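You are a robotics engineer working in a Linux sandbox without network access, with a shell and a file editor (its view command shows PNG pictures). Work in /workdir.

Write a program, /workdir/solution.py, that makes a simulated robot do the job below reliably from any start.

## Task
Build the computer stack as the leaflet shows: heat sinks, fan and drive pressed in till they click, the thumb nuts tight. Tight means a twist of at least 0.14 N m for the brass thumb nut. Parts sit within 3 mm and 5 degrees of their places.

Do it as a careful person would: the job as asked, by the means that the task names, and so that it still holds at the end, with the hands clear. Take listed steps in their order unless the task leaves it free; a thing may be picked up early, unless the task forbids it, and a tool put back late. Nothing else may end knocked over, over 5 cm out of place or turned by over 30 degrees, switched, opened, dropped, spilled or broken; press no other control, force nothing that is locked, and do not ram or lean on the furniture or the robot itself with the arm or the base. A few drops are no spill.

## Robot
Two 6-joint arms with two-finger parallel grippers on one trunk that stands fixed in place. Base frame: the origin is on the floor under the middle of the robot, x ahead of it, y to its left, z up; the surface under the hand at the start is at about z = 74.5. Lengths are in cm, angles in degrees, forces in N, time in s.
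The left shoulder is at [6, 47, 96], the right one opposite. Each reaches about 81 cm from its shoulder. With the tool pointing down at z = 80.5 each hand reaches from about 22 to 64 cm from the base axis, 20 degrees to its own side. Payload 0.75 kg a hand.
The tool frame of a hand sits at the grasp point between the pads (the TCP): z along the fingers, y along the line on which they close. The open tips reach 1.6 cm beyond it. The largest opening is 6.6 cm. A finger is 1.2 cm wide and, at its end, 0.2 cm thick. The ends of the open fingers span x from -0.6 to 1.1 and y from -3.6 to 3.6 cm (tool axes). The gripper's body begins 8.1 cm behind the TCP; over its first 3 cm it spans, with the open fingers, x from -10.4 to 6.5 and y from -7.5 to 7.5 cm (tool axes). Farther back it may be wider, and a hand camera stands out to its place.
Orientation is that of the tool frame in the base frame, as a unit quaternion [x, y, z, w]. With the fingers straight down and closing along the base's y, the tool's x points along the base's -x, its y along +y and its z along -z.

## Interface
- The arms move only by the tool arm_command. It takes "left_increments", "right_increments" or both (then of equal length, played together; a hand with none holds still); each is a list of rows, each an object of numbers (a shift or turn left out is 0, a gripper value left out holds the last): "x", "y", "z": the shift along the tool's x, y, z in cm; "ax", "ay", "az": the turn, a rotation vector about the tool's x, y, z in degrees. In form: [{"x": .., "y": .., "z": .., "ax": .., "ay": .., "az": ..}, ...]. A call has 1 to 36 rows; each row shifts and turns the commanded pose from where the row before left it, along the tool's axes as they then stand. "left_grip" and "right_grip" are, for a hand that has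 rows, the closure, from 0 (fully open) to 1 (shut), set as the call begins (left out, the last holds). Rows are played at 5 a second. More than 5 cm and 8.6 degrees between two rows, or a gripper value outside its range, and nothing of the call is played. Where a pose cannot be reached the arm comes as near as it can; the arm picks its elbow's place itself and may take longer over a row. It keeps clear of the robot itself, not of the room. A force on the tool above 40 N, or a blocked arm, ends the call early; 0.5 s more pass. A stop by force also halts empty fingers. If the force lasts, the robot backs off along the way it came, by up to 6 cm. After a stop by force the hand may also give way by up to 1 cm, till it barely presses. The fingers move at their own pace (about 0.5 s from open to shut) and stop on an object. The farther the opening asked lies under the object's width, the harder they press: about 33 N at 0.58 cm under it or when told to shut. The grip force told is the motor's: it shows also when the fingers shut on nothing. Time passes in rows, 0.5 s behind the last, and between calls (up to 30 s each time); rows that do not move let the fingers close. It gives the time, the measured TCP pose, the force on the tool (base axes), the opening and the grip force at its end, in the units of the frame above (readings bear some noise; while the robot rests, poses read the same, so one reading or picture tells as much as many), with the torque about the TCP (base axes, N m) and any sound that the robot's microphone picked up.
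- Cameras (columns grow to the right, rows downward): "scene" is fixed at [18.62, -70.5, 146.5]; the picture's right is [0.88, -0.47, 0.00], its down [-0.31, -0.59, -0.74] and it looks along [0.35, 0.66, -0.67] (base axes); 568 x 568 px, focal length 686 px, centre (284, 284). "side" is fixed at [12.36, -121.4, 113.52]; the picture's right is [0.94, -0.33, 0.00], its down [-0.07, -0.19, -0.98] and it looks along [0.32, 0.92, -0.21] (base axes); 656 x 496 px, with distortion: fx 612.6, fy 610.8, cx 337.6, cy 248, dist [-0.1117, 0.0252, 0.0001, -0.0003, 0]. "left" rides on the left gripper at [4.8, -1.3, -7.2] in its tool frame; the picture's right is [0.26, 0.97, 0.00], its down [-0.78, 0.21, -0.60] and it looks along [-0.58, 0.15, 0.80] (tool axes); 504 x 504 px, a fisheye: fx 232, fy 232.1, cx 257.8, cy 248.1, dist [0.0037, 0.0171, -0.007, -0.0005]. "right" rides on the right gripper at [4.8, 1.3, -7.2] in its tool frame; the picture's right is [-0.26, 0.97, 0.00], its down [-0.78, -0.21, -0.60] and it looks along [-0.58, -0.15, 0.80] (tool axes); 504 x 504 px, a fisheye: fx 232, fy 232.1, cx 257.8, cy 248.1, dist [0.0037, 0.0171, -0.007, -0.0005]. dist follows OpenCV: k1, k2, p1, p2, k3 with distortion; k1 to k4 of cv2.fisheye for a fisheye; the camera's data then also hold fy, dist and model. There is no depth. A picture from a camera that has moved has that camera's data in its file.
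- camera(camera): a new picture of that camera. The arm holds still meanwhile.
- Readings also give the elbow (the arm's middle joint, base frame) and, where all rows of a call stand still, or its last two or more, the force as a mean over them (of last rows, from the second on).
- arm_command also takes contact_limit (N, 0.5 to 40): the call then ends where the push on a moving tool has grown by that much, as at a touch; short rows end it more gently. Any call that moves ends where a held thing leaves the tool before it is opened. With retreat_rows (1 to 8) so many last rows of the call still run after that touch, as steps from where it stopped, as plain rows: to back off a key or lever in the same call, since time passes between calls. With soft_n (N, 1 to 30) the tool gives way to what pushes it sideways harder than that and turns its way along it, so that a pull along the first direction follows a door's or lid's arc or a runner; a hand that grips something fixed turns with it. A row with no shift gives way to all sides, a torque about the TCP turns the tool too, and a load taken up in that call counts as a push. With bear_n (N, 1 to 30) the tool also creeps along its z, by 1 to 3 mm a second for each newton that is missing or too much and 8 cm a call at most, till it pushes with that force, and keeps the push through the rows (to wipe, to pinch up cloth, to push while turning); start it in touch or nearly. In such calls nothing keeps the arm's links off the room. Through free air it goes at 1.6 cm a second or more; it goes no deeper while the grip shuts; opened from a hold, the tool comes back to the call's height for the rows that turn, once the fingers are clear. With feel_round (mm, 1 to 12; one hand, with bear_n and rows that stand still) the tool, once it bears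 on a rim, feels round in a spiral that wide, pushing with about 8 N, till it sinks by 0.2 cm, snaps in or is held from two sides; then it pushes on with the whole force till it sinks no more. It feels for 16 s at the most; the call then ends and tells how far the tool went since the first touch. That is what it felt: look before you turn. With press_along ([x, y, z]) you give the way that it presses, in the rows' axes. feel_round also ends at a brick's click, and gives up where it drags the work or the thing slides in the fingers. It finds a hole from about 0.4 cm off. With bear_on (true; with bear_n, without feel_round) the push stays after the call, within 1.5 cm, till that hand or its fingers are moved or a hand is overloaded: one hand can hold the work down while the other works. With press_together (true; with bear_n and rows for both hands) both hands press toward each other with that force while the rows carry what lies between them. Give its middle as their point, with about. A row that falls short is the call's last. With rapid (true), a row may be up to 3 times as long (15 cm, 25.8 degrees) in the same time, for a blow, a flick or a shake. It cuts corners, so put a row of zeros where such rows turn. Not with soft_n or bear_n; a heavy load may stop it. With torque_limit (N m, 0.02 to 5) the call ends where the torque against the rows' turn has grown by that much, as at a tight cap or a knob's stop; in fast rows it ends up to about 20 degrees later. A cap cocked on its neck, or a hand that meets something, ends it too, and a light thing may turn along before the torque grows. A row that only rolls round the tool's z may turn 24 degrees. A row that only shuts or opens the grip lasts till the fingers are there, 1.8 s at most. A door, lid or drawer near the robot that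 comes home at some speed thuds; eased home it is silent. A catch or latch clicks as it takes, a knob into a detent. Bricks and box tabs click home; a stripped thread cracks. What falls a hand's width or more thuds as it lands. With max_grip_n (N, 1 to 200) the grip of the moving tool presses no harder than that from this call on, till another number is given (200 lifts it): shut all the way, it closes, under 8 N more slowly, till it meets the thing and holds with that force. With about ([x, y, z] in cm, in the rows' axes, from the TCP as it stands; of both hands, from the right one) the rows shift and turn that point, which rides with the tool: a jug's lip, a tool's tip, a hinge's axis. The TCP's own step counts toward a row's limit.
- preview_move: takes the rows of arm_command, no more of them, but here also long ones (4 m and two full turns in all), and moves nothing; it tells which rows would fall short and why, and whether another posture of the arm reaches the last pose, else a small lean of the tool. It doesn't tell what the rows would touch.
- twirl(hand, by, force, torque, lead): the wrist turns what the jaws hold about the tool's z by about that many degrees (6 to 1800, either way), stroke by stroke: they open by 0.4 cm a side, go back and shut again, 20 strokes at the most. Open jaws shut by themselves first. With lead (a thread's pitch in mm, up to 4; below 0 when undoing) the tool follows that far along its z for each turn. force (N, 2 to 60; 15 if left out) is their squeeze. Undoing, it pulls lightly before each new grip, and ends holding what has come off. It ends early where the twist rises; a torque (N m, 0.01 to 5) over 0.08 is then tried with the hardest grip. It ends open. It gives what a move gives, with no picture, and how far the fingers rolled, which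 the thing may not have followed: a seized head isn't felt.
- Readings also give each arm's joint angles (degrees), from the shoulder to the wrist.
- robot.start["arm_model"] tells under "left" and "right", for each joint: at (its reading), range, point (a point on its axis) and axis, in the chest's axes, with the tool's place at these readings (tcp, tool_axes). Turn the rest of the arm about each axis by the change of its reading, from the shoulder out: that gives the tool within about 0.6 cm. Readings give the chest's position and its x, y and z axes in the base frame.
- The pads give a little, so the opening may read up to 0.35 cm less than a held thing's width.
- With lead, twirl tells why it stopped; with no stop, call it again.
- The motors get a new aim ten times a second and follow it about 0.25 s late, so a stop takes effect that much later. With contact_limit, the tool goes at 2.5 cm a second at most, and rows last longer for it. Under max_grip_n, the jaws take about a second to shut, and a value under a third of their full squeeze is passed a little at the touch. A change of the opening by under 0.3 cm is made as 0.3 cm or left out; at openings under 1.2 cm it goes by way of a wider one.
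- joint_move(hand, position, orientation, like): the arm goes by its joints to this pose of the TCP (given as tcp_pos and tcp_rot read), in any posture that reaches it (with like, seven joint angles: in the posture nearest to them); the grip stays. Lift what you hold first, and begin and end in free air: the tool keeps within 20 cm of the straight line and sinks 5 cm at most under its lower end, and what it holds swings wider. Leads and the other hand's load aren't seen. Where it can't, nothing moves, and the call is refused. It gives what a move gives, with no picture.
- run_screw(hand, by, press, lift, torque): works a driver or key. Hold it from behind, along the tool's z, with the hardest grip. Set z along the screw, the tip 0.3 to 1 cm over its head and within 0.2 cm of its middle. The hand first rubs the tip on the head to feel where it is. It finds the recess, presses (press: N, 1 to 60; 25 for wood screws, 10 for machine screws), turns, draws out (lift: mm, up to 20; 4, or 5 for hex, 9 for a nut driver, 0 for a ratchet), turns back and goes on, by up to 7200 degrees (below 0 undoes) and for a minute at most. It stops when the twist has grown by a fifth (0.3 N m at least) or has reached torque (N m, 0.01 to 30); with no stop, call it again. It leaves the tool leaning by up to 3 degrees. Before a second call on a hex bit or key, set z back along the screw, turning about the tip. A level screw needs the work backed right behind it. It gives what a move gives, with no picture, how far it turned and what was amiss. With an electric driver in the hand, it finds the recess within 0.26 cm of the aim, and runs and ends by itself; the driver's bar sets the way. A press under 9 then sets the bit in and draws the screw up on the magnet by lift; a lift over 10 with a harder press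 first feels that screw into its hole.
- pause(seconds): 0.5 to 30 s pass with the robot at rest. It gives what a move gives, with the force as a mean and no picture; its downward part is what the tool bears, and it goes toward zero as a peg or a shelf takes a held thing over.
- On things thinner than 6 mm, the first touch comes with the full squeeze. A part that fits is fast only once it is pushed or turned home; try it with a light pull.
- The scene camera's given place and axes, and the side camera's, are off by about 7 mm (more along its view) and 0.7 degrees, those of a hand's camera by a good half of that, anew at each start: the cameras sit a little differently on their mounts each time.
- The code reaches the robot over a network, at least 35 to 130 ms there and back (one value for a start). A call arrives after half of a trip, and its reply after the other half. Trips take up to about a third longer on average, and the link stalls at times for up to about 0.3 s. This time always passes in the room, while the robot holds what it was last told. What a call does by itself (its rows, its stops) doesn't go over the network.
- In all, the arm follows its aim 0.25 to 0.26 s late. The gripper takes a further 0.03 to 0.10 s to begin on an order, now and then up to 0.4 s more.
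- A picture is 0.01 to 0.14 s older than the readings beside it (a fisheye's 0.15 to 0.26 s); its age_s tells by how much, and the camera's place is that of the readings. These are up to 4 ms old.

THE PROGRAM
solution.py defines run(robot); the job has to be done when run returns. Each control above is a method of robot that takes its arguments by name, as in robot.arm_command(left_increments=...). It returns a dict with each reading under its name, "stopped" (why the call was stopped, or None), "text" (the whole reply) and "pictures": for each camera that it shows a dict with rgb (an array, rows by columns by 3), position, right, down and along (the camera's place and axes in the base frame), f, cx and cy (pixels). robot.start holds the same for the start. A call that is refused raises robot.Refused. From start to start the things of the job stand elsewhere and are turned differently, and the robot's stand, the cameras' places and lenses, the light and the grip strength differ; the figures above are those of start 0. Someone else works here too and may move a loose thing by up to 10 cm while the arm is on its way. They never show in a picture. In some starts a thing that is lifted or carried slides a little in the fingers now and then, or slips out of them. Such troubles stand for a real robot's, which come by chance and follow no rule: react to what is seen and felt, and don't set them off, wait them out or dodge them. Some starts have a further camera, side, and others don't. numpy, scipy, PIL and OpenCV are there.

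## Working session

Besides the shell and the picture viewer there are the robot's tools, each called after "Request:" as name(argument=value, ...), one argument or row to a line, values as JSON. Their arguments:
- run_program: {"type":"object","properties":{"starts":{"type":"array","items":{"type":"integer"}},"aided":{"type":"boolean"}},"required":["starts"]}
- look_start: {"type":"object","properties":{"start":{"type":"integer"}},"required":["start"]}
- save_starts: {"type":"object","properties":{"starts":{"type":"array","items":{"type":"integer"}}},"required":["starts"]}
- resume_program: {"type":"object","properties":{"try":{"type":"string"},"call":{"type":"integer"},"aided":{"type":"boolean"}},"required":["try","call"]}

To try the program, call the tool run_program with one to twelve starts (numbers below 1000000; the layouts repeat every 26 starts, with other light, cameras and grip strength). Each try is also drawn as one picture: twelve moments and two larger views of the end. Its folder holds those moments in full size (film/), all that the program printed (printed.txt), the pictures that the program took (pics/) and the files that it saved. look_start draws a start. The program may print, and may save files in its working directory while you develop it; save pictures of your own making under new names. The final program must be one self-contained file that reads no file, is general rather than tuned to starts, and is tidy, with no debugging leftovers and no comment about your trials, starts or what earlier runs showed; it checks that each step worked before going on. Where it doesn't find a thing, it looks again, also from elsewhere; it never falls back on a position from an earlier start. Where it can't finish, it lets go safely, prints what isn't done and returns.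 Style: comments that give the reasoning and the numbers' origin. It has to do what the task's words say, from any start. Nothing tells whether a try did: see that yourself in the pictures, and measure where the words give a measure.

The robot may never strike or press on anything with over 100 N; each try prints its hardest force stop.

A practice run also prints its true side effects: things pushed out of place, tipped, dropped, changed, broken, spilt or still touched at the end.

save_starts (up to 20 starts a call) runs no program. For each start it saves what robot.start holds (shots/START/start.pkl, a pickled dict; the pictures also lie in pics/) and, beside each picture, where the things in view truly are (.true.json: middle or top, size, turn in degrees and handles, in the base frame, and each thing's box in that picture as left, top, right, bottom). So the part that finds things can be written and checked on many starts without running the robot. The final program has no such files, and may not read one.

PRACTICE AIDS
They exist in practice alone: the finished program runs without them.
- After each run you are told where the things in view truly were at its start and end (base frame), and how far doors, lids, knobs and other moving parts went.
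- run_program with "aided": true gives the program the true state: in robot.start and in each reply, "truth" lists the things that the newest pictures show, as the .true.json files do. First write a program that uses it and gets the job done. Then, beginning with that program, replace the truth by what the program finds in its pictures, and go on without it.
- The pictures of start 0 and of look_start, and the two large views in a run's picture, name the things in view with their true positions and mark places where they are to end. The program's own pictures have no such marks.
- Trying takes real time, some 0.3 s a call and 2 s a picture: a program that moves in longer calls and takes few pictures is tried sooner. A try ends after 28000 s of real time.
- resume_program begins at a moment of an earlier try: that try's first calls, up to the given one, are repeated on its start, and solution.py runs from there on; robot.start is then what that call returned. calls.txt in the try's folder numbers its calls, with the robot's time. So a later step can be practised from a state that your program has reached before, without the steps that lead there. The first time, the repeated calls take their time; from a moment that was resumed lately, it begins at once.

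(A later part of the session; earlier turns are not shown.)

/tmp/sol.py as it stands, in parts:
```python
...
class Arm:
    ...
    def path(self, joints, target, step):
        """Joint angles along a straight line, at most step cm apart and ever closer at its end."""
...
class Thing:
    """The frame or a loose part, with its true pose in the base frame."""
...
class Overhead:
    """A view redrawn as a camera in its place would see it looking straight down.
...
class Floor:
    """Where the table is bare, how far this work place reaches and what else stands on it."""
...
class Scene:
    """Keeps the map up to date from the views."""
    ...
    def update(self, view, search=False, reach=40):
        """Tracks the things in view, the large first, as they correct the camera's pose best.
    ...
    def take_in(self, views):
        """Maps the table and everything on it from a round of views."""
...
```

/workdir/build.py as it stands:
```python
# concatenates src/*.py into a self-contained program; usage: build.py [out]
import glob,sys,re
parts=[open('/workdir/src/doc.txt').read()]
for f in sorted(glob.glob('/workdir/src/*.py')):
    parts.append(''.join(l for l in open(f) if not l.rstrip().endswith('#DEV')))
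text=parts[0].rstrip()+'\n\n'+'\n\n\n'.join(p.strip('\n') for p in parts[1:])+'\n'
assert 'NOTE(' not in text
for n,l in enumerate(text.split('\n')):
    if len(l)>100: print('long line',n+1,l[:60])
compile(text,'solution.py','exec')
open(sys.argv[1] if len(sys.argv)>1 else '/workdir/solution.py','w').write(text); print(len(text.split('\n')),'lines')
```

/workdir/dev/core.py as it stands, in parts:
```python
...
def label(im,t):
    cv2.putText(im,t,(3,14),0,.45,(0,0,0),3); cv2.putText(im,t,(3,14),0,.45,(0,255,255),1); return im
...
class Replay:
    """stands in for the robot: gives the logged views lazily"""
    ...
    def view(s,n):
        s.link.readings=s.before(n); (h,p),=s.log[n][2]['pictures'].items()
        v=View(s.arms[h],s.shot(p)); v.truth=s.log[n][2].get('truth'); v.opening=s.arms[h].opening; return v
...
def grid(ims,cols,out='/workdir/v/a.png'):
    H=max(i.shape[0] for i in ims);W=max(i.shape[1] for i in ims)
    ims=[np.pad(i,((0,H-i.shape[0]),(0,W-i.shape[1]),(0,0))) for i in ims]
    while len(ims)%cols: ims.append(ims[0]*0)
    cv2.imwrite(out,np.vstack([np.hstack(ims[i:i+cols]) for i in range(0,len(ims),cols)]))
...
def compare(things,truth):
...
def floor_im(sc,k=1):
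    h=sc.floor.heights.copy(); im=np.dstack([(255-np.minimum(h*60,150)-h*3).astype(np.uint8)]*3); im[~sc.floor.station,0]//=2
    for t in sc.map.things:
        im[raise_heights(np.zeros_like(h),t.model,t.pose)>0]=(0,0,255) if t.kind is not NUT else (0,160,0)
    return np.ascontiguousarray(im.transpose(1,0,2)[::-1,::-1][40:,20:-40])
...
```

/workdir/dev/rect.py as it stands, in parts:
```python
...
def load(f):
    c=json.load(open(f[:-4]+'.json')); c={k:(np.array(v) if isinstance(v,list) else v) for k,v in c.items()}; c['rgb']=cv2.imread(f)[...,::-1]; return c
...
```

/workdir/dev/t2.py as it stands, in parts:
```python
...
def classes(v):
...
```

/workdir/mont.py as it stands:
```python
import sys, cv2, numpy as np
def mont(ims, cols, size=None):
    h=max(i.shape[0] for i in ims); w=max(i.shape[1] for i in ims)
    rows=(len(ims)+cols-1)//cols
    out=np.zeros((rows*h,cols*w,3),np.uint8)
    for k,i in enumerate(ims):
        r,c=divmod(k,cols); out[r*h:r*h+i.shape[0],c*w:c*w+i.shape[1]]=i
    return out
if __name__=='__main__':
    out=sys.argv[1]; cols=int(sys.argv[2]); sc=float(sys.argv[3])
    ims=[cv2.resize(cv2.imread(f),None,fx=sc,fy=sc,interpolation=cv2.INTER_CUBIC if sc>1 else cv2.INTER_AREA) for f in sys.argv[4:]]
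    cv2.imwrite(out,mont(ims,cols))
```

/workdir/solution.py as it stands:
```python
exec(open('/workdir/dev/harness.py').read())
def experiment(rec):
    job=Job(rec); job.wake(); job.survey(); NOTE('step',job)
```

Request:
run_program(
  starts=[26,27,28,29,30,31,32,33,34,35,36,37],
  aided=true,
)

```text
start 26: the program ran to its end; ended at 52 s after 32 calls; force stops 0; side effects: none; picture: runs/019_start26/film.png
truly, at the start (base frame, cm): stack frame middle [50.8, -1.0, 78.2], turned -80.0 degrees; main board middle [32.6, 3.1, 75.4], turned 6.0 degrees; add-on board middle [51.2, 26.5, 76.2], turned -98.0 degrees; vented top panel middle [60.4, 25.3, 75.8], turned -98.0 degrees; long spacer middle [61.3, 11.9, 76.0], turned -70.0 degrees; short spacer middle [40.1, -28.4, 75.6], turned 113.0 degrees; long spacer middle [60.8, 1.7, 76.0], turned -64.0 degrees; short spacer middle [39.0, 11.3, 75.6], turned 70.0 degrees; long spacer middle [62.5, -7.7, 76.0], turned -110.0 degrees; short spacer middle [58.2, -27.9, 75.6], turned -86.0 degrees; long spacer middle [62.2, -28.0, 76.0], turned 24.0 degrees; short spacer middle [58.5, -23.2, 75.6], turned 0.0 degrees; large heat sink middle [29.5, -10.9, 75.3], turned -12.0 degrees; small heat sink middle [39.6, -34.0, 75.2], turned 66.0 degrees; small fan middle [44.6, 14.5, 75.1], turned 41.0 degrees; finned drive middle [40.0, -3.8, 75.1], turned 65.0 degrees
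truly, at the end (base frame, cm): stack frame middle [50.8, -1.0, 78.2], turned -80.0 degrees; main board middle [32.6, 3.1, 75.4], turned 6.0 degrees; add-on board middle [51.2, 26.5, 76.2], turned -98.0 degrees; vented top panel middle [60.4, 25.3, 75.8], turned -98.0 degrees; long spacer middle [61.3, 11.9, 76.0], turned -70.0 degrees; short spacer middle [40.1, -28.4, 75.6], turned 113.0 degrees; long spacer middle [60.8, 1.7, 76.0], turned -64.0 degrees; short spacer middle [39.0, 11.3, 75.6], turned 70.0 degrees; long spacer middle [62.5, -7.7, 76.0], turned -110.0 degrees; short spacer middle [58.2, -27.9, 75.6], turned -86.0 degrees; long spacer middle [62.2, -28.0, 76.0], turned 24.0 degrees; short spacer middle [58.5, -23.2, 75.6], turned 0.0 degrees; large heat sink middle [29.5, -10.9, 75.3], turned -12.0 degrees; small heat sink middle [39.6, -34.0, 75.2], turned 66.0 degrees; small fan middle [44.6, 14.5, 75.1], turned 41.0 degrees; finned drive middle [40.0, -3.8, 75.1], turned 65.0 degrees
calls 33 sim 52 real 259 cpu 28

start 27: the program ran to its end; ended at 51 s after 32 calls; force stops 0; side effects: none; picture: runs/019_start27/film.png
truly, at the start (base frame, cm): stack frame middle [55.5, 2.7, 78.2], turned -175.0 degrees; main board middle [34.5, 43.7, 75.4], turned -116.0 degrees; add-on board middle [44.0, 34.5, 76.2], turned -95.0 degrees; vented top panel middle [53.2, 33.7, 75.8], turned -95.0 degrees; long spacer middle [40.8, -2.8, 76.0], turned 63.0 degrees; short spacer middle [64.0, 15.5, 75.6], turned -106.0 degrees; long spacer middle [54.3, 11.1, 76.0], turned -15.0 degrees; short spacer middle [53.4, 19.4, 75.6], turned 18.0 degrees; long spacer middle [44.9, -24.5, 76.0], turned 119.0 degrees; short spacer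 middle [41.5, -10.3, 75.6], turned 100.0 degrees; long spacer middle [66.0, -6.0, 76.0], turned 126.0 degrees; short spacer middle [31.1, 7.3, 75.6], turned -48.0 degrees; large heat sink middle [39.5, 20.3, 75.3], turned -93.0 degrees; small heat sink middle [58.4, -13.6, 75.2], turned -94.0 degrees; small fan middle [43.2, 8.2, 75.1], turned -119.0 degrees; finned drive middle [33.0, 18.8, 75.1], turned 22.0 degrees
truly, at the end (base frame, cm): stack frame middle [55.5, 2.7, 78.2], turned -175.0 degrees; main board middle [34.5, 43.7, 75.4], turned -116.0 degrees; add-on board middle [44.0, 34.5, 76.2], turned -95.0 degrees; vented top panel middle [53.2, 33.7, 75.8], turned -95.0 degrees; long spacer middle [40.8, -2.8, 76.0], turned 63.0 degrees; short spacer middle [64.0, 15.5, 75.6], turned -106.0 degrees; long spacer middle [54.3, 11.1, 76.0], turned -15.0 degrees; short spacer middle [53.4, 19.4, 75.6], turned 18.0 degrees; long spacer middle [44.9, -24.5, 76.0], turned 119.0 degrees; short spacer middle [41.5, -10.3, 75.6], turned 100.0 degrees; long spacer middle [66.0, -6.0, 76.0], turned 126.0 degrees; short spacer middle [31.1, 7.3, 75.6], turned -48.0 degrees; large heat sink middle [39.5, 20.3, 75.3], turned -93.0 degrees; small heat sink middle [58.4, -13.6, 75.2], turned -94.0 degrees; small fan middle [43.2, 8.2, 75.1], turned -119.0 degrees; finned drive middle [33.0, 18.8, 75.1], turned 22.0 degrees
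calls 33 sim 51 real 278 cpu 35

start 28: the program did not end by itself; ended at 47 s after 32 calls; force stops 0; side effects: none; picture: runs/019_start28/film.png
truly, at the start (base frame, cm): stack frame middle [51.7, 20.3, 78.2], turned -93.0 degrees; main board middle [37.6, 51.3, 75.4], turned -93.0 degrees; add-on board middle [51.7, 39.1, 76.2], turned -86.0 degrees; vented top panel middle [60.9, 39.7, 75.8], turned -86.0 degrees; long spacer middle [37.8, 25.7, 76.0], turned 84.0 degrees; short spacer middle [54.0, -14.7, 75.6], turned 126.0 degrees; long spacer middle [33.5, -9.0, 76.0], turned 88.0 degrees; short spacer middle [64.8, 18.6, 75.6], turned 104.0 degrees; long spacer middle [41.0, 14.5, 76.0], turned -14.0 degrees; short spacer middle [40.5, 10.6, 75.6], turned -132.0 degrees; long spacer middle [52.4, 2.0, 76.6], turned 66.0 degrees; short spacer middle [55.4, 0.0, 76.2], turned 89.0 degrees; large heat sink middle [42.4, 29.0, 75.3], turned -112.0 degrees; small heat sink middle [31.7, 10.7, 75.2], turned 72.0 degrees; small fan middle [30.4, 32.0, 75.1], turned -68.0 degrees; finned drive middle [61.6, 11.7, 75.1], turned 26.0 degrees
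truly, at the end (base frame, cm): stack frame middle [51.7, 20.3, 78.2], turned -93.0 degrees; main board middle [37.6, 51.3, 75.4], turned -93.0 degrees; add-on board middle [51.7, 39.1, 76.2], turned -86.0 degrees; vented top panel middle [60.9, 39.7, 75.8], turned -86.0 degrees; long spacer middle [37.8, 25.7, 76.0], turned 84.0 degrees; short spacer middle [54.0, -14.7, 75.6], turned 126.0 degrees; long spacer middle [33.5, -9.0, 76.0], turned 88.0 degrees; short spacer middle [64.8, 18.6, 75.6], turned 104.0 degrees; long spacer middle [41.0, 14.5, 76.0], turned -14.0 degrees; short spacer middle [40.5, 10.6, 75.6], turned -132.0 degrees; long spacer middle [52.4, 2.0, 76.6], turned 66.0 degrees; short spacer middle [55.4, 0.0, 76.2], turned 89.0 degrees; large heat sink middle [42.4, 29.0, 75.3], turned -112.0 degrees; small heat sink middle [31.7, 10.7, 75.2], turned 72.0 degrees; small fan middle [30.4, 32.0, 75.1], turned -68.0 degrees; finned drive middle [61.6, 11.7, 75.1], turned 26.0 degrees

start 29: the program ran to its end; ended at 49 s after 32 calls; force stops 0; side effects: none; picture: runs/019_start29/film.png
truly, at the start (base frame, cm): stack frame middle [55.6, 15.5, 78.2], turned 91.0 degrees; main board middle [36.5, 28.7, 75.4], turned -29.0 degrees; add-on board middle [42.8, 52.0, 76.2], turned -90.0 degrees; vented top panel middle [52.0, 51.9, 75.8], turned -90.0 degrees; long spacer middle [55.8, 41.7, 76.0], turned 59.0 degrees; short spacer middle [43.8, -0.7, 76.2], turned 59.0 degrees; long spacer middle [56.9, 3.2, 76.0], turned 1.0 degrees; short spacer middle [38.4, 17.8, 75.6], turned -97.0 degrees; long spacer middle [34.3, 19.3, 76.0], turned -7.0 degrees; short spacer middle [36.7, -8.7, 75.6], turned -24.0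 degrees; long spacer middle [44.0, 34.0, 76.0], turned 178.0 degrees; short spacer middle [55.8, -0.2, 75.6], turned -102.0 degrees; large heat sink middle [48.7, 35.6, 75.3], turned 9.0 degrees; small heat sink middle [33.2, 5.6, 75.2], turned -91.0 degrees; small fan middle [27.3, 36.4, 75.1], turned -99.0 degrees; finned drive middle [35.0, -1.4, 75.1], turned -94.0 degrees
truly, at the end (base frame, cm): stack frame middle [55.6, 15.5, 78.2], turned 91.0 degrees; main board middle [36.5, 28.7, 75.4], turned -29.0 degrees; add-on board middle [42.8, 52.0, 76.2], turned -90.0 degrees; vented top panel middle [52.0, 51.9, 75.8], turned -90.0 degrees; long spacer middle [55.8, 41.7, 76.0], turned 59.0 degrees; short spacer middle [43.8, -0.7, 76.2], turned 59.0 degrees; long spacer middle [56.9, 3.2, 76.0], turned 1.0 degrees; short spacer middle [38.4, 17.8, 75.6], turned -97.0 degrees; long spacer middle [34.3, 19.3, 76.0], turned -7.0 degrees; short spacer middle [36.7, -8.7, 75.6], turned -24.0 degrees; long spacer middle [44.0, 34.0, 76.0], turned 178.0 degrees; short spacer middle [55.8, -0.2, 75.6], turned -102.0 degrees; large heat sink middle [48.7, 35.6, 75.3], turned 9.0 degrees; small heat sink middle [33.2, 5.6, 75.2], turned -91.0 degrees; small fan middle [27.3, 36.4, 75.1], turned -99.0 degrees; finned drive middle [35.0, -1.4, 75.1], turned -94.0 degrees
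calls 33 sim 49 real 287 cpu 31

start 30: the program ran to its end; ended at 51 s after 32 calls; force stops 0; side effects: none; picture: runs/019_start30/film.png
truly, at the start (base frame, cm): stack frame middle [51.1, 10.3, 78.2], turned 99.0 degrees; main board middle [39.9, 19.0, 76.5], turned 66.0 degrees; add-on board middle [46.3, 35.0, 76.2], turned -69.0 degrees; vented top panel middle [54.9, 38.3, 75.8], turned -69.0 degrees; long spacer middle [61.4, -17.8, 76.0], turned 40.0 degrees; short spacer middle [43.3, 5.8, 75.6], turned 61.0 degrees; long spacer middle [38.2, 6.0, 76.0], turned -27.0 degrees; short spacer middle [40.5, -21.6, 75.6], turned -61.0 degrees; long spacer middle [59.8, 12.6, 76.0], turned 85.0 degrees; short spacer middle [61.7, -23.0, 75.6], turned 85.0 degrees; long spacer middle [41.1, -16.9, 76.0], turned 42.0 degrees; short spacer middle [48.7, -24.3, 75.6], turned -96.0 degrees; large heat sink middle [29.0, -5.9, 75.3], turned 3.0 degrees; small heat sink middle [42.1, -13.4, 75.2], turned -106.0 degrees; small fan middle [37.6, 21.0, 75.1], turned -86.0 degrees; finned drive middle [37.5, 10.8, 75.1], turned -68.0 degrees
truly, at the end (base frame, cm): stack frame middle [51.1, 10.3, 78.2], turned 99.0 degrees; main board middle [39.9, 19.0, 76.5], turned 66.0 degrees; add-on board middle [46.3, 35.0, 76.2], turned -69.0 degrees; vented top panel middle [54.9, 38.3, 75.8], turned -69.0 degrees; long spacer middle [61.4, -17.8, 76.0], turned 40.0 degrees; short spacer middle [43.3, 5.8, 75.6], turned 61.0 degrees; long spacer middle [38.2, 6.0, 76.0], turned -27.0 degrees; short spacer middle [40.5, -21.6, 75.6], turned -61.0 degrees; long spacer middle [59.8, 12.6, 76.0], turned 85.0 degrees; short spacer middle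 [61.7, -23.0, 75.6], turned 85.0 degrees; long spacer middle [41.1, -16.9, 76.0], turned 42.0 degrees; short spacer middle [48.7, -24.3, 75.6], turned -96.0 degrees; large heat sink middle [29.0, -5.9, 75.3], turned 3.0 degrees; small heat sink middle [42.1, -13.4, 75.2], turned -106.0 degrees; small fan middle [37.6, 21.0, 75.1], turned -86.0 degrees; finned drive middle [37.5, 10.8, 75.1], turned -68.0 degrees
calls 33 sim 51 real 291 cpu 33

start 31: the program ran to its end; ended at 49 s after 32 calls; force stops 0; side effects: none; picture: runs/019_start31/film.png
truly, at the start (base frame, cm): stack frame middle [57.6, 13.7, 78.2], turned -118.0 degrees; main board middle [32.2, 41.7, 75.4], turned 75.0 degrees; add-on board middle [44.2, 32.3, 76.2], turned -90.0 degrees; vented top panel middle [53.4, 32.3, 75.8], turned -90.0 degrees; long spacer middle [54.2, -1.5, 76.0], turned 85.0 degrees; short spacer middle [58.1, -2.4, 75.6], turned -136.0 degrees; long spacer middle [50.1, -9.7, 76.6], turned -31.0 degrees; short spacer middle [61.7, -0.2, 75.6], turned 48.0 degrees; long spacer middle [51.0, -0.2, 76.0], turned -178.0 degrees; short spacer middle [45.2, 17.0, 75.6], turned 25.0 degrees; long spacer middle [30.7, 14.5, 76.0], turned -41.0 degrees; short spacer middle [41.0, -18.2, 75.6], turned -120.0 degrees; large heat sink middle [38.3, 13.8, 75.3], turned -46.0 degrees; small heat sink middle [33.9, -18.6, 75.2], turned -142.0 degrees; small fan middle [36.4, 20.7, 75.1], turned -70.0 degrees; finned drive middle [46.0, 5.0, 75.1], turned 110.0 degrees
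truly, at the end (base frame, cm): stack frame middle [57.6, 13.7, 78.2], turned -118.0 degrees; main board middle [32.2, 41.7, 75.4], turned 75.0 degrees; add-on board middle [44.2, 32.3, 76.2], turned -90.0 degrees; vented top panel middle [53.4, 32.3, 75.8], turned -90.0 degrees; long spacer middle [54.2, -1.5, 76.0], turned 85.0 degrees; short spacer middle [58.1, -2.4, 75.6], turned -136.0 degrees; long spacer middle [50.1, -9.7, 76.6], turned -31.0 degrees; short spacer middle [61.7, -0.2, 75.6], turned 48.0 degrees; long spacer middle [51.0, -0.2, 76.0], turned -178.0 degrees; short spacer middle [45.2, 17.0, 75.6], turned 25.0 degrees; long spacer middle [30.7, 14.5, 76.0], turned -41.0 degrees; short spacer middle [41.0, -18.2, 75.6], turned -120.0 degrees; large heat sink middle [38.3, 13.8, 75.3], turned -46.0 degrees; small heat sink middle [33.9, -18.6, 75.2], turned -142.0 degrees; small fan middle [36.4, 20.7, 75.1], turned -70.0 degrees; finned drive middle [46.0, 5.0, 75.1], turned 110.0 degrees
calls 33 sim 49 real 285 cpu 33

start 32: the program ran to its end; ended at 50 s after 32 calls; force stops 0; side effects: none; picture: runs/019_start32/film.png
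truly, at the start (base frame, cm): stack frame middle [52.0, 13.4, 78.2], turned -95.0 degrees; main board middle [33.6, 24.4, 76.2], turned -135.0 degrees; add-on board middle [46.2, 30.3, 76.2], turned -88.0 degrees; vented top panel middle [55.4, 30.6, 75.8], turned -88.0 degrees; long spacer middle [60.1, 21.3, 76.0], turned -40.0 degrees; short spacer middle [59.3, -19.3, 75.6], turned 107.0 degrees; long spacer middle [64.2, 12.0, 76.0], turned -49.0 degrees; short spacer middle [29.0, 7.6, 75.6], turned -126.0 degrees; long spacer middle [58.6, -3.9, 76.0], turned -77.0 degrees; short spacer middle [66.5, -25.9, 75.6], turned 37.0 degrees; long spacer middle [40.2, -3.0, 76.0], turned 36.0 degrees; short spacer middle [46.8, -0.3, 75.6], turned 114.0 degrees; large heat sink middle [30.6, -15.1, 75.3], turned 24.0 degrees; small heat sink middle [41.9, -24.0, 75.2], turned 140.0 degrees; small fan middle [35.4, 40.9, 75.1], turned -112.0 degrees; finned drive middle [40.2, 4.3, 75.1], turned 16.0 degrees
truly, at the end (base frame, cm): stack frame middle [52.0, 13.4, 78.2], turned -95.0 degrees; main board middle [33.6, 24.4, 76.2], turned -135.0 degrees; add-on board middle [46.2, 30.3, 76.2], turned -88.0 degrees; vented top panel middle [55.4, 30.6, 75.8], turned -88.0 degrees; long spacer middle [60.1, 21.3, 76.0], turned -40.0 degrees; short spacer middle [59.3, -19.3, 75.6], turned 107.0 degrees; long spacer middle [64.2, 12.0, 76.0], turned -49.0 degrees; short spacer middle [29.0, 7.6, 75.6], turned -126.0 degrees; long spacer middle [58.6, -3.9, 76.0], turned -77.0 degrees; short spacer middle [66.5, -25.9, 75.6], turned 37.0 degrees; long spacer middle [40.2, -3.0, 76.0], turned 36.0 degrees; short spacer middle [46.8, -0.3, 75.6], turned 114.0 degrees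; large heat sink middle [30.6, -15.1, 75.3], turned 24.0 degrees; small heat sink middle [41.9, -24.0, 75.2], turned 140.0 degrees; small fan middle [35.4, 40.9, 75.1], turned -112.0 degrees; finned drive middle [40.2, 4.3, 75.1], turned 16.0 degrees
calls 33 sim 50 real 287 cpu 30

start 33: the program ran to its end; ended at 49 s after 32 calls; force stops 0; side effects: none; picture: runs/019_start33/film.png
truly, at the start (base frame, cm): stack frame middle [46.5, 7.8, 78.2], turned -166.0 degrees; main board middle [44.3, 34.1, 76.5], turned -101.0 degrees; add-on board middle [57.3, 36.5, 76.2], turned -79.0 degrees; vented top panel middle [66.3, 38.3, 75.8], turned -79.0 degrees; long spacer middle [39.1, 18.4, 76.0], turned 30.0 degrees; short spacer middle [28.6, 2.3, 75.6], turned -43.0 degrees; long spacer middle [29.7, -2.3, 76.0], turned 18.0 degrees; short spacer middle [37.4, -18.3, 75.6], turned -66.0 degrees; long spacer middle [52.1, -12.8, 76.6], turned 34.0 degrees; short spacer middle [58.9, 7.1, 75.6], turned 161.0 degrees; long spacer middle [38.7, -6.4, 76.0], turned -38.0 degrees; short spacer middle [57.4, 0.7, 75.6], turned -74.0 degrees; large heat sink middle [34.9, 25.0, 75.3], turned 164.0 degrees; small heat sink middle [51.6, 17.4, 75.2], turned 35.0 degrees; small fan middle [32.9, 15.6, 75.1], turned 118.0 degrees; finned drive middle [50.2, 25.6, 75.1], turned 70.0 degrees
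truly, at the end (base frame, cm): stack frame middle [46.5, 7.8, 78.2], turned -166.0 degrees; main board middle [44.3, 34.1, 76.5], turned -101.0 degrees; add-on board middle [57.3, 36.5, 76.2], turned -79.0 degrees; vented top panel middle [66.3, 38.3, 75.8], turned -79.0 degrees; long spacer middle [39.1, 18.4, 76.0], turned 30.0 degrees; short spacer middle [28.6, 2.3, 75.6], turned -43.0 degrees; long spacer middle [29.7, -2.3, 76.0], turned 18.0 degrees; short spacer middle [37.4, -18.3, 75.6], turned -66.0 degrees; long spacer middle [52.1, -12.8, 76.6], turned 34.0 degrees; short spacer middle [58.9, 7.1, 75.6], turned 161.0 degrees; long spacer middle [38.7, -6.4, 76.0], turned -38.0 degrees; short spacer middle [57.4, 0.7, 75.6], turned -74.0 degrees; large heat sink middle [34.9, 25.0, 75.3], turned 164.0 degrees; small heat sink middle [51.6, 17.4, 75.2], turned 35.0 degrees; small fan middle [32.9, 15.6, 75.1], turned 118.0 degrees; finned drive middle [50.2, 25.6, 75.1], turned 70.0 degrees
calls 33 sim 49 real 303 cpu 36

start 34: the program did not end by itself; ended at 49 s after 32 calls; force stops 0; side effects: none; picture: runs/019_start34/film.png
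truly, at the start (base frame, cm): stack frame middle [53.2, 4.9, 78.2], turned -80.0 degrees; main board middle [39.3, 7.9, 76.2], turned -86.0 degrees; add-on board middle [45.6, 24.3, 76.2], turned -93.0 degrees; vented top panel middle [54.8, 23.9, 75.8], turned -93.0 degrees; long spacer middle [45.3, 13.2, 76.0], turned -178.0 degrees; short spacer middle [38.3, -24.4, 75.6], turned -91.0 degrees; long spacer middle [55.7, -7.3, 76.0], turned 145.0 degrees; short spacer middle [28.8, 13.3, 75.6], turned -45.0 degrees; long spacer middle [48.9, -19.3, 76.6], turned 91.0 degrees; short spacer middle [57.0, -20.6, 75.6], turned 141.0 degrees; long spacer middle [44.0, 0.8, 76.0], turned 111.0 degrees; short spacer middle [49.1, -10.4, 75.6], turned -10.0 degrees; large heat sink middle [36.3, -0.2, 75.3], turned 116.0 degrees; small heat sink middle [45.1, -5.5, 75.2], turned -77.0 degrees; small fan middle [29.6, -13.7, 75.1], turned 176.0 degrees; finned drive middle [40.4, 13.6, 75.1], turned 65.0 degrees
truly, at the end (base frame, cm): stack frame middle [53.2, 4.9, 78.2], turned -80.0 degrees; main board middle [39.3, 7.9, 76.2], turned -86.0 degrees; add-on board middle [45.6, 24.3, 76.2], turned -93.0 degrees; vented top panel middle [54.8, 23.9, 75.8], turned -93.0 degrees; long spacer middle [45.3, 13.2, 76.0], turned -178.0 degrees; short spacer middle [38.3, -24.4, 75.6], turned -91.0 degrees; long spacer middle [55.7, -7.3, 76.0], turned 145.0 degrees; short spacer middle [28.8, 13.3, 75.6], turned -45.0 degrees; long spacer middle [48.9, -19.3, 76.6], turned 91.0 degrees; short spacer middle [57.0, -20.6, 75.6], turned 141.0 degrees; long spacer middle [44.0, 0.8, 76.0], turned 111.0 degrees; short spacer middle [49.1, -10.4, 75.6], turned -10.0 degrees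; large heat sink middle [36.3, -0.2, 75.3], turned 116.0 degrees; small heat sink middle [45.1, -5.5, 75.2], turned -77.0 degrees; small fan middle [29.6, -13.7, 75.1], turned 176.0 degrees; finned drive middle [40.4, 13.6, 75.1], turned 65.0 degrees

start 35: the program ran to its end; ended at 51 s after 32 calls; force stops 0; side effects: none; picture: runs/019_start35/film.png
truly, at the start (base frame, cm): stack frame middle [49.5, 10.0, 78.2], turned -90.0 degrees; main board middle [36.4, 23.4, 75.4], turned -13.0 degrees; add-on board middle [41.3, 36.0, 76.2], turned -92.0 degrees; vented top panel middle [50.5, 35.8, 75.8], turned -92.0 degrees; long spacer middle [29.5, -17.9, 76.0], turned -94.0 degrees; short spacer middle [51.5, -12.6, 76.2], turned -172.0 degrees; long spacer middle [58.3, 20.9, 76.0], turned -126.0 degrees; short spacer middle [38.6, -12.7, 75.6], turned -124.0 degrees; long spacer middle [70.8, -19.7, 76.0], turned 101.0 degrees; short spacer middle [59.9, -7.3, 75.6], turned 168.0 degrees; long spacer middle [28.8, -14.1, 76.0], turned 175.0 degrees; short spacer middle [55.7, -15.0, 75.6], turned -126.0 degrees; large heat sink middle [41.8, 7.8, 75.3], turned 1.0 degrees; small heat sink middle [41.5, -17.6, 75.2], turned -79.0 degrees; small fan middle [58.8, 0.2, 75.1], turned -161.0 degrees; finned drive middle [36.7, 6.4, 75.1], turned -19.0 degrees
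truly, at the end (base frame, cm): stack frame middle [49.5, 10.0, 78.2], turned -90.0 degrees; main board middle [36.4, 23.4, 75.4], turned -13.0 degrees; add-on board middle [41.3, 36.0, 76.2], turned -92.0 degrees; vented top panel middle [50.5, 35.8, 75.8], turned -92.0 degrees; long spacer middle [29.5, -17.9, 76.0], turned -94.0 degrees; short spacer middle [51.5, -12.6, 76.2], turned -172.0 degrees; long spacer middle [58.3, 20.9, 76.0], turned -126.0 degrees; short spacer middle [38.6, -12.7, 75.6], turned -124.0 degrees; long spacer middle [70.8, -19.7, 76.0], turned 101.0 degrees; short spacer middle [59.9, -7.3, 75.6], turned 168.0 degrees; long spacer middle [28.8, -14.1, 76.0], turned 175.0 degrees; short spacer middle [55.7, -15.0, 75.6], turned -126.0 degrees; large heat sink middle [41.8, 7.8, 75.3], turned 1.0 degrees; small heat sink middle [41.5, -17.6, 75.2], turned -79.0 degrees; small fan middle [58.8, 0.2, 75.1], turned -161.0 degrees; finned drive middle [36.7, 6.4, 75.1], turned -19.0 degrees
calls 33 sim 50 real 291 cpu 32

start 36: the program ran to its end; ended at 49 s after 32 calls; force stops 0; side effects: none; picture: runs/019_start36/film.png
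truly, at the start (base frame, cm): stack frame middle [47.1, 28.7, 78.2], turned -91.0 degrees; main board middle [30.2, 37.9, 75.4], turned 162.0 degrees; add-on board middle [38.1, 50.8, 76.2], turned -79.0 degrees; vented top panel middle [47.2, 52.5, 75.8], turned -79.0 degrees; long spacer middle [35.7, 2.8, 76.6], turned 52.0 degrees; short spacer middle [51.6, -8.5, 75.6], turned 142.0 degrees; long spacer middle [58.3, -8.1, 76.0], turned 48.0 degrees; short spacer middle [26.5, 18.4, 75.6], turned -18.0 degrees; long spacer middle [27.0, 1.8, 76.0], turned -85.0 degrees; short spacer middle [30.8, 18.7, 75.6], turned 74.0 degrees; long spacer middle [50.5, 16.4, 76.0], turned -23.0 degrees; short spacer middle [59.1, 4.6, 75.6], turned -146.0 degrees; large heat sink middle [59.1, 24.5, 75.3], turned 32.0 degrees; small heat sink middle [59.0, -2.7, 75.2], turned 150.0 degrees; small fan middle [38.9, 20.1, 75.1], turned -97.0 degrees; finned drive middle [38.2, 31.0, 75.1], turned 8.0 degrees
truly, at the end (base frame, cm): stack frame middle [47.1, 28.7, 78.2], turned -91.0 degrees; main board middle [30.2, 37.9, 75.4], turned 162.0 degrees; add-on board middle [38.1, 50.8, 76.2], turned -79.0 degrees; vented top panel middle [47.2, 52.5, 75.8], turned -79.0 degrees; long spacer middle [35.7, 2.8, 76.6], turned 52.0 degrees; short spacer middle [51.6, -8.5, 75.6], turned 142.0 degrees; long spacer middle [58.3, -8.1, 76.0], turned 48.0 degrees; short spacer middle [26.5, 18.4, 75.6], turned -18.0 degrees; long spacer middle [27.0, 1.8, 76.0], turned -85.0 degrees; short spacer middle [30.8, 18.7, 75.6], turned 74.0 degrees; long spacer middle [50.5, 16.4, 76.0], turned -23.0 degrees; short spacer middle [59.1, 4.6, 75.6], turned -146.0 degrees; large heat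 sink middle [59.1, 24.5, 75.3], turned 32.0 degrees; small heat sink middle [59.0, -2.7, 75.2], turned 150.0 degrees; small fan middle [38.9, 20.1, 75.1], turned -97.0 degrees; finned drive middle [38.2, 31.0, 75.1], turned 8.0 degrees
calls 33 sim 49 real 286 cpu 32

start 37: the program ran to its end; ended at 49 s after 32 calls; force stops 0; side effects: none; picture: runs/019_start37/film.png
truly, at the start (base frame, cm): stack frame middle [43.3, 10.3, 78.2], turned -74.0 degrees; main board middle [25.0, 12.1, 76.7], turned -43.0 degrees; add-on board middle [38.0, 28.9, 76.2], turned -89.0 degrees; vented top panel middle [47.2, 29.0, 75.8], turned -89.0 degrees; long spacer middle [59.0, -3.6, 76.0], turned -115.0 degrees; short spacer middle [28.5, -1.1, 75.6], turned -167.0 degrees; long spacer middle [55.5, -2.0, 76.0], turned -134.0 degrees; short spacer middle [56.8, 6.5, 75.6], turned 0.0 degrees; long spacer middle [63.4, -8.9, 76.0], turned 20.0 degrees; short spacer middle [25.8, -19.1, 75.6], turned -150.0 degrees; long spacer middle [36.9, -22.9, 76.0], turned 73.0 degrees; short spacer middle [41.3, -3.4, 75.6], turned -99.0 degrees; large heat sink middle [30.4, -8.7, 75.3], turned 165.0 degrees; small heat sink middle [57.5, -25.3, 75.2], turned 75.0 degrees; small fan middle [26.8, 13.7, 75.1], turned -116.0 degrees; finned drive middle [58.2, 18.2, 75.1], turned 56.0 degrees
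truly, at the end (base frame, cm): stack frame middle [43.3, 10.3, 78.2], turned -74.0 degrees; main board middle [25.0, 12.1, 76.7], turned -43.0 degrees; add-on board middle [38.0, 28.9, 76.2], turned -89.0 degrees; vented top panel middle [47.2, 29.0, 75.8], turned -89.0 degrees; long spacer middle [59.0, -3.6, 76.0], turned -115.0 degrees; short spacer middle [28.5, -1.1, 75.6], turned -167.0 degrees; long spacer middle [55.5, -2.0, 76.0], turned -134.0 degrees; short spacer middle [56.8, 6.5, 75.6], turned 0.0 degrees; long spacer middle [63.4, -8.9, 76.0], turned 20.0 degrees; short spacer middle [25.8, -19.1, 75.6], turned -150.0 degrees; long spacer middle [36.9, -22.9, 76.0], turned 73.0 degrees; short spacer middle [41.3, -3.4, 75.6], turned -99.0 degrees; large heat sink middle [30.4, -8.7, 75.3], turned 165.0 degrees; small heat sink middle [57.5, -25.3, 75.2], turned 75.0 degrees; small fan middle [26.8, 13.7, 75.1], turned -116.0 degrees; finned drive middle [58.2, 18.2, 75.1], turned 56.0 degrees
calls 33 sim 49 real 291 cpu 41
```

```bash
cd /workdir; ls runs/019_start28 runs/019_start34 runs/019_start26; cat runs/019_start28/printed.txt | tail -n 5; tail -n 3 runs/019_start28/notes.txt; tail -n 3 runs/019_start34/notes.txt; free -m; nproc; cat /sys/fs/cgroup/memory.max /sys/fs/cgroup/memory.events /sys/fs/cgroup/memory.peak 2>/dev/null; dmesg 2>/dev/null | tail -n 5; stat -c '%w %y %n' runs/019_start*/notes.txt; cat dev/t4.py
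```

```text
runs/019_start26:
calls.txt
film
film.png
fits
log.pkl
notes.txt
pics
printed.txt
solution.py
states.pkl

runs/019_start28:
calls.txt
film
film.png
fits
notes.txt
pics
printed.txt
solution.py

runs/019_start34:
calls.txt
film
film.png
fits
notes.txt
pics
printed.txt
solution.py
32 t47 track thumb nut sup 0.73 exp 44 sur 0 True
32 t47 track thumb nut sup 0.62 exp 44 sur 0 True
32 t47 track thumb nut sup 0.82 exp 44 sur 3 True
27 t44 move right [-0.09  0.04 -0.19] 0.00 [-9.3, -5.6, -2.6] 6.60
29 t46 move right [ 0.07 -0.03  0.03] 0.00 [-11.6, -5.5, -1.6] 6.60
31 t49 move right [-0.16  0.01 -0.05] 0.00 [-13.8, -13.5, -4.1] 6.60
               total        used        free      shared  buff/cache   available
Mem:            3984         255        3834          13          36        3729
Swap:              0           0           0
2
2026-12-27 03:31:21.524512546 +0000 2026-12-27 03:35:40.868591688 +0000 runs/019_start26/notes.txt
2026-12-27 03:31:20.540512512 +0000 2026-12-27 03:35:58.828126237 +0000 runs/019_start27/notes.txt
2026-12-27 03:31:21.568512547 +0000 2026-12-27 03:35:02.468520160 +0000 runs/019_start28/notes.txt
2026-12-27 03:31:35.200513017 +0000 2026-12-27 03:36:22.631625867 +0000 runs/019_start29/notes.txt
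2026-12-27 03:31:22.032512563 +0000 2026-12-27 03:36:13.188522598 +0000 runs/019_start30/notes.txt
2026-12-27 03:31:57.076513771 +0000 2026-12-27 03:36:42.616523612 +0000 runs/019_start31/notes.txt
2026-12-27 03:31:37.896513110 +0000 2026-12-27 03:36:24.496935605 +0000 runs/019_start32/notes.txt
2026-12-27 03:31:36.654876818 +0000 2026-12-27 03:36:39.884234701 +0000 runs/019_start33/notes.txt
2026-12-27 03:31:53.564513650 +0000 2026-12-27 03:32:29.188514878 +0000 runs/019_start34/notes.txt
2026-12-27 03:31:38.068513116 +0000 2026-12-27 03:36:29.034787622 +0000 runs/019_start35/notes.txt
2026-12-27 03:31:55.544513718 +0000 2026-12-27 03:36:42.399399085 +0000 runs/019_start36/notes.txt
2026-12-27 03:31:55.920513731 +0000 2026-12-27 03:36:47.093076796 +0000 runs/019_start37/notes.txt
exec(open('/workdir/dev/core.py').read())
ims=[];ALL=[]
for run in sys.argv[1:]:
    r=Replay(run); V=r.survey()
    t0=time.time(); sc=Scene(r.arms.values()); TRACE.clear(); sc.take_in(V)
    print(run,'%.1fs'%(time.time()-t0),compare(sc.map.things,r.truth)); ims.append(label(floor_im(sc),run)); del r,V,sc
grid(ims,3)
```

```bash
cd /workdir
cat > dev/prof.py <<'E'
exec(open('/workdir/dev/core.py').read())
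import cProfile,pstats,resource
r=Replay(sys.argv[1]); print('base',resource.getrusage(0).ru_maxrss//1024)
V=[r.view(n) for n in r.high[-11:]]; sc=Scene(r.arms.values()); print('views',resource.getrusage(0).ru_maxrss//1024)
cProfile.run('sc.take_in(V)','/tmp/p'); print('peak',resource.getrusage(0).ru_maxrss//1024)
pstats.Stats('/tmp/p').sort_stats('cumtime').print_stats(22)
print(compare(sc.map.things,r.truth))
E
python3 dev/prof.py 019_start30 | cut -c1-150 | grep -v '^$'
```

```text
base 132
views 189
peak 576
Sun Dec 27 03:50:29 2026    /tmp/p
         2136624 function calls (2133621 primitive calls) in 27.346 seconds
   Ordered by: cumulative time
   List reduced from 344 to 22 due to restriction <22>
   ncalls  tottime  percall  cumtime  percall filename:lineno(function)
        1    0.000    0.000   27.346   27.346 {built-in method builtins.exec}
        1    0.000    0.000   27.346   27.346 <string>:1(<module>)
        1    0.015    0.015   27.346   27.346 /workdir/src/g_scene.py:214(take_in)
       11    0.027    0.002   19.587    1.781 /workdir/src/g_scene.py:126(update)
       11    0.052    0.005   14.089    1.281 /workdir/src/g_scene.py:153(discover)
      247    0.010    0.000    9.398    0.038 /workdir/src/f_finder.py:186(recognise)
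      145    0.007    0.000    7.855    0.054 /workdir/src/b_picture.py:370(search)
       33    0.773    0.023    6.775    0.205 /workdir/src/f_finder.py:40(__init__)
      405    0.288    0.001    6.557    0.016 /workdir/src/b_picture.py:336(refine)
     1567    0.071    0.000    6.447    0.004 /workdir/src/b_picture.py:313(sighting)
      325    0.885    0.003    5.557    0.017 /workdir/src/b_picture.py:317(candidates)
       99    0.006    0.000    5.452    0.055 /workdir/src/g_scene.py:104(track)
     1567    0.427    0.000    4.369    0.003 /workdir/src/b_picture.py:231(__init__)
3143/2300    0.005    0.000    4.136    0.002 {built-in method builtins.max}
      283    0.001    0.000    4.131    0.015 /workdir/src/f_finder.py:204(<genexpr>)
21114/18954    0.038    0.000    3.879    0.000 {built-in method builtins.sorted}
      180    0.003    0.000    3.844    0.021 /workdir/src/f_finder.py:203(<lambda>)
     1277    0.074    0.000    3.728    0.003 {built-in method builtins.sum}
        2    0.031    0.016    3.238    1.619 /workdir/src/g_scene.py:35(__init__)
        2    0.091    0.045    2.918    1.459 /workdir/src/g_scene.py:59(_leaflet)
      347    1.691    0.005    2.892    0.008 /workdir/src/b_picture.py:277(scores)
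      198    0.004    0.000    2.755    0.014 /workdir/src/g_scene.py:71(<genexpr>)
nuts 4 maxerr [0.51 0.16 0.19] MISSING fan [37.6, 21.0, 75.1] tilt 0
```

```bash
cd /workdir; cat > dev/st.py <<'E'
# compares saved maps (first step state) of runs with the truth
exec(open('/workdir/dev/core.py').read())
def load_state(run,k=0):
    r=Replay(run); S=pickle.load(open(f'/workdir/runs/{run}/states.pkl','rb')); st=pickle.loads(S[sorted(S)[k]])
    arms=list(r.arms.values()); sc=Scene(arms); K={k.name:k for k in KINDS}
    for a,d in zip(arms,st['arms']): a.__dict__.update(d)
    for n,p,o,m,b in st['things']:
        t=Thing(K[n],sc.models[K[n]],p,o); t.misses,t.setbacks=m,b; sc.map.things.append(t)
    sc.map.covariance=st['cov']; sc.floor=Floor.__new__(Floor); sc.floor.__dict__.update(st['floor'])
    return r,sc
if __name__=='__main__' and sys.argv[0].endswith('st.py'):
    ims=[]
    for run in sys.argv[1:]:
        run=os.path.basename(run)
        if not os.path.exists(f'/workdir/runs/{run}/states.pkl'): continue
        r,sc=load_state(run); print(run,compare(sc.map.things,r.truth),'lost',[t.kind.name for t in sc.map.things if t.misses]); ims.append(label(floor_im(sc),run))
    grid(ims,4)
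E
python3 dev/st.py runs/019_*
```

```text
019_start26 nuts 4 maxerr [0.64 0.35 0.55] OFF add-on board yaw 0 tilt 2/0 dz 0.47; OFF top panel yaw 0 tilt 1/0 dz 0.55 lost ['thumb nut']
019_start27 nuts 4 maxerr [0.84 0.21 0.09]  lost []
019_start29 nuts 4 maxerr [1.13 0.88 0.66] MISSING frame [55.6, 15.5, 78.2] tilt 0; OFF main board yaw 0 tilt 1/0 dz 0.29; OFF add-on board yaw 0 tilt 1/0 dz 0.55; OFF top panel yaw 0 tilt 1/0 dz 0.66 lost ['thumb nut']
019_start30 nuts 4 maxerr [0.5  0.13 0.19] MISSING fan [37.6, 21.0, 75.1] tilt 0 lost []
019_start31 nuts 4 maxerr [0.33 0.16 0.3 ] OFF top panel yaw 0 tilt 0/0 dz 0.30 lost ['thumb nut', 'thumb nut', 'thumb nut']
019_start32 nuts 4 maxerr [0.81 0.8  0.2 ] OFF small heat sink yaw -7 tilt 0/0 dz -0.00 lost ['thumb nut']
019_start33 nuts 4 maxerr [0.49 0.22 0.12]  lost ['thumb nut']
019_start35 nuts 4 maxerr [0.27 0.54 0.05]  lost []
019_start36 nuts 4 maxerr [1.02 0.83 0.46] OFF add-on board yaw 0 tilt 1/0 dz 0.39; OFF top panel yaw 0 tilt 1/0 dz 0.46 lost ['small heat sink']
019_start37 nuts 4 maxerr [0.37 0.22 0.2 ] MISSING main board [25.0, 12.1, 76.7] tilt 31; MISSING fan [26.8, 13.7, 75.1] tilt 0; EXTRA long spacer [42.8 24.7 75.8] lost ['thumb nut']
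```

View /workdir/v/a.png

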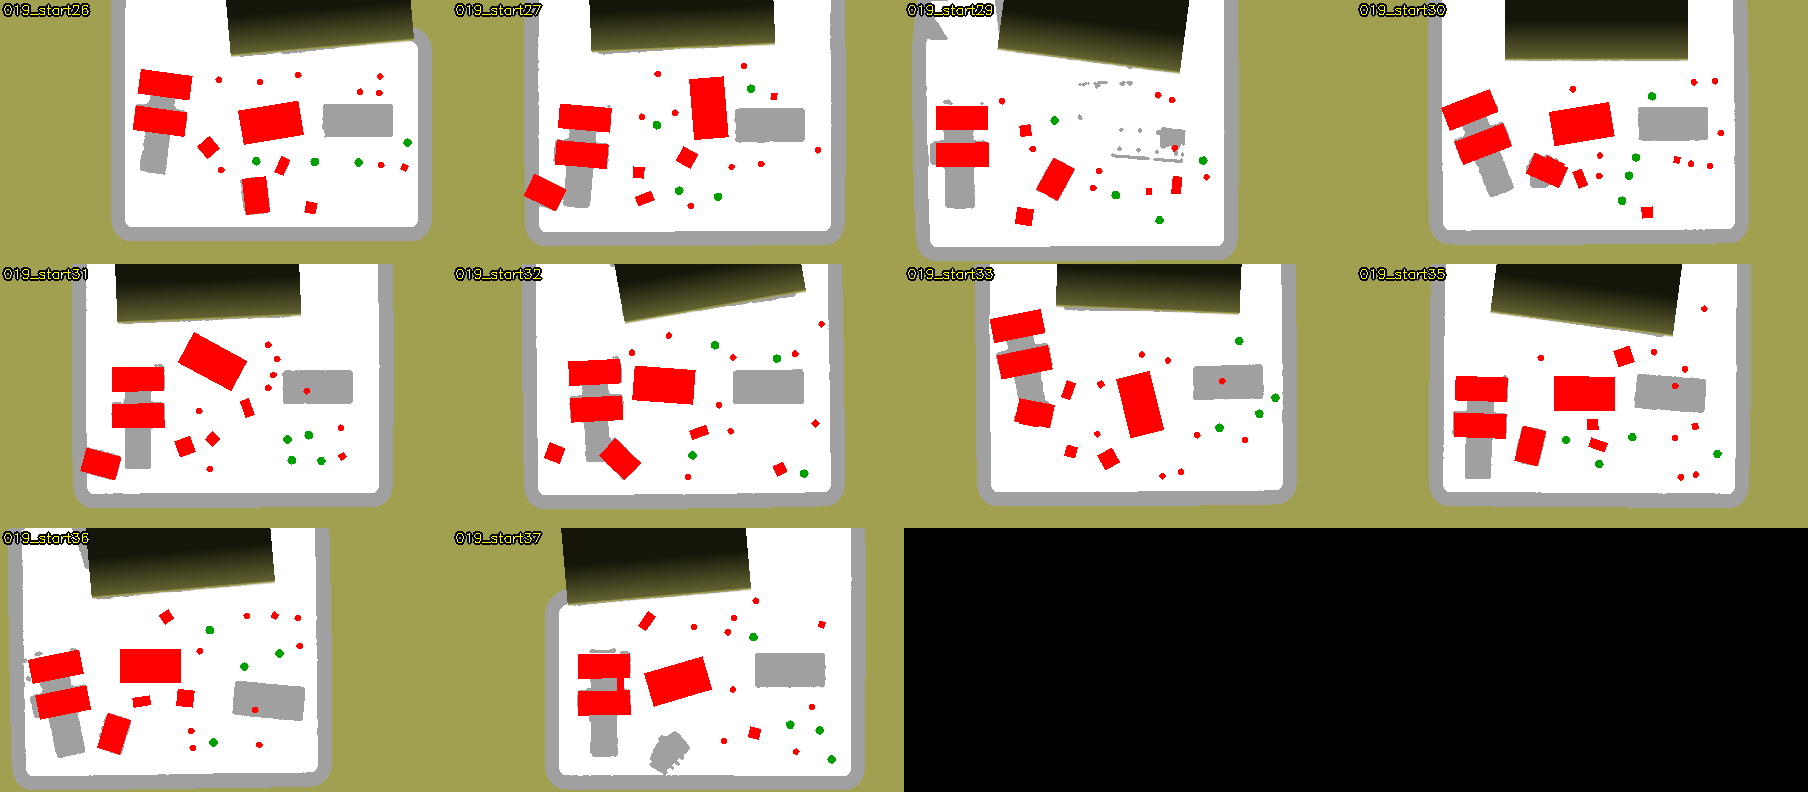

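```bash
cd /workdir; cat > dev/ov.py <<'E'
# ov.py run k...: overhead classes of survey views
exec(open('/workdir/dev/core.py').read())
ims=[]
for a in sys.argv[1:]:
    run,ks=a.split(':'); r=Replay(run); ns=r.high[-11:]
    for h in('left','right'): Overhead(r.view([n for n in ns if h in r.log[n][2]['pictures']][0]))
    for k in ks.split(','):
        v=r.view(ns[int(k)]); o=Overhead(v)
        im=np.zeros(o.free.shape+(3,),np.uint8); im[o.free]=90; im[o.bare]=200
        for n,c in dict(dark=(0,0,0),warm=(0,160,255),red=(0,0,255),blue=(255,100,0),purple=(200,0,200),striped=(0,255,0)).items(): im[o.classes[n]]=c
        ims+=[label(np.ascontiguousarray(v.picture.rgb[...,::-1]).astype(np.uint8),f'{run} {k} tint {v.arm.tint.round()}'),cv2.resize(im.transpose(1,0,2)[::-1,::-1],(504,504))]
grid(ims,4)
E
python3 dev/ov.py 019_start29:4,5 019_start37:0,1; grep -h "new frame" runs/019_start29/notes.txt; grep -h "new main" runs/019_start37/notes.txt
```

```text
32 t49 new main board sup 0.33 exp 197 sur 7 0.72 37.50 [26.69 10.82 75.09]
32 t49 new main board sup 0.33 exp 162 sur 7 0.85 27.56 [27.35 11.15 75.42]
```

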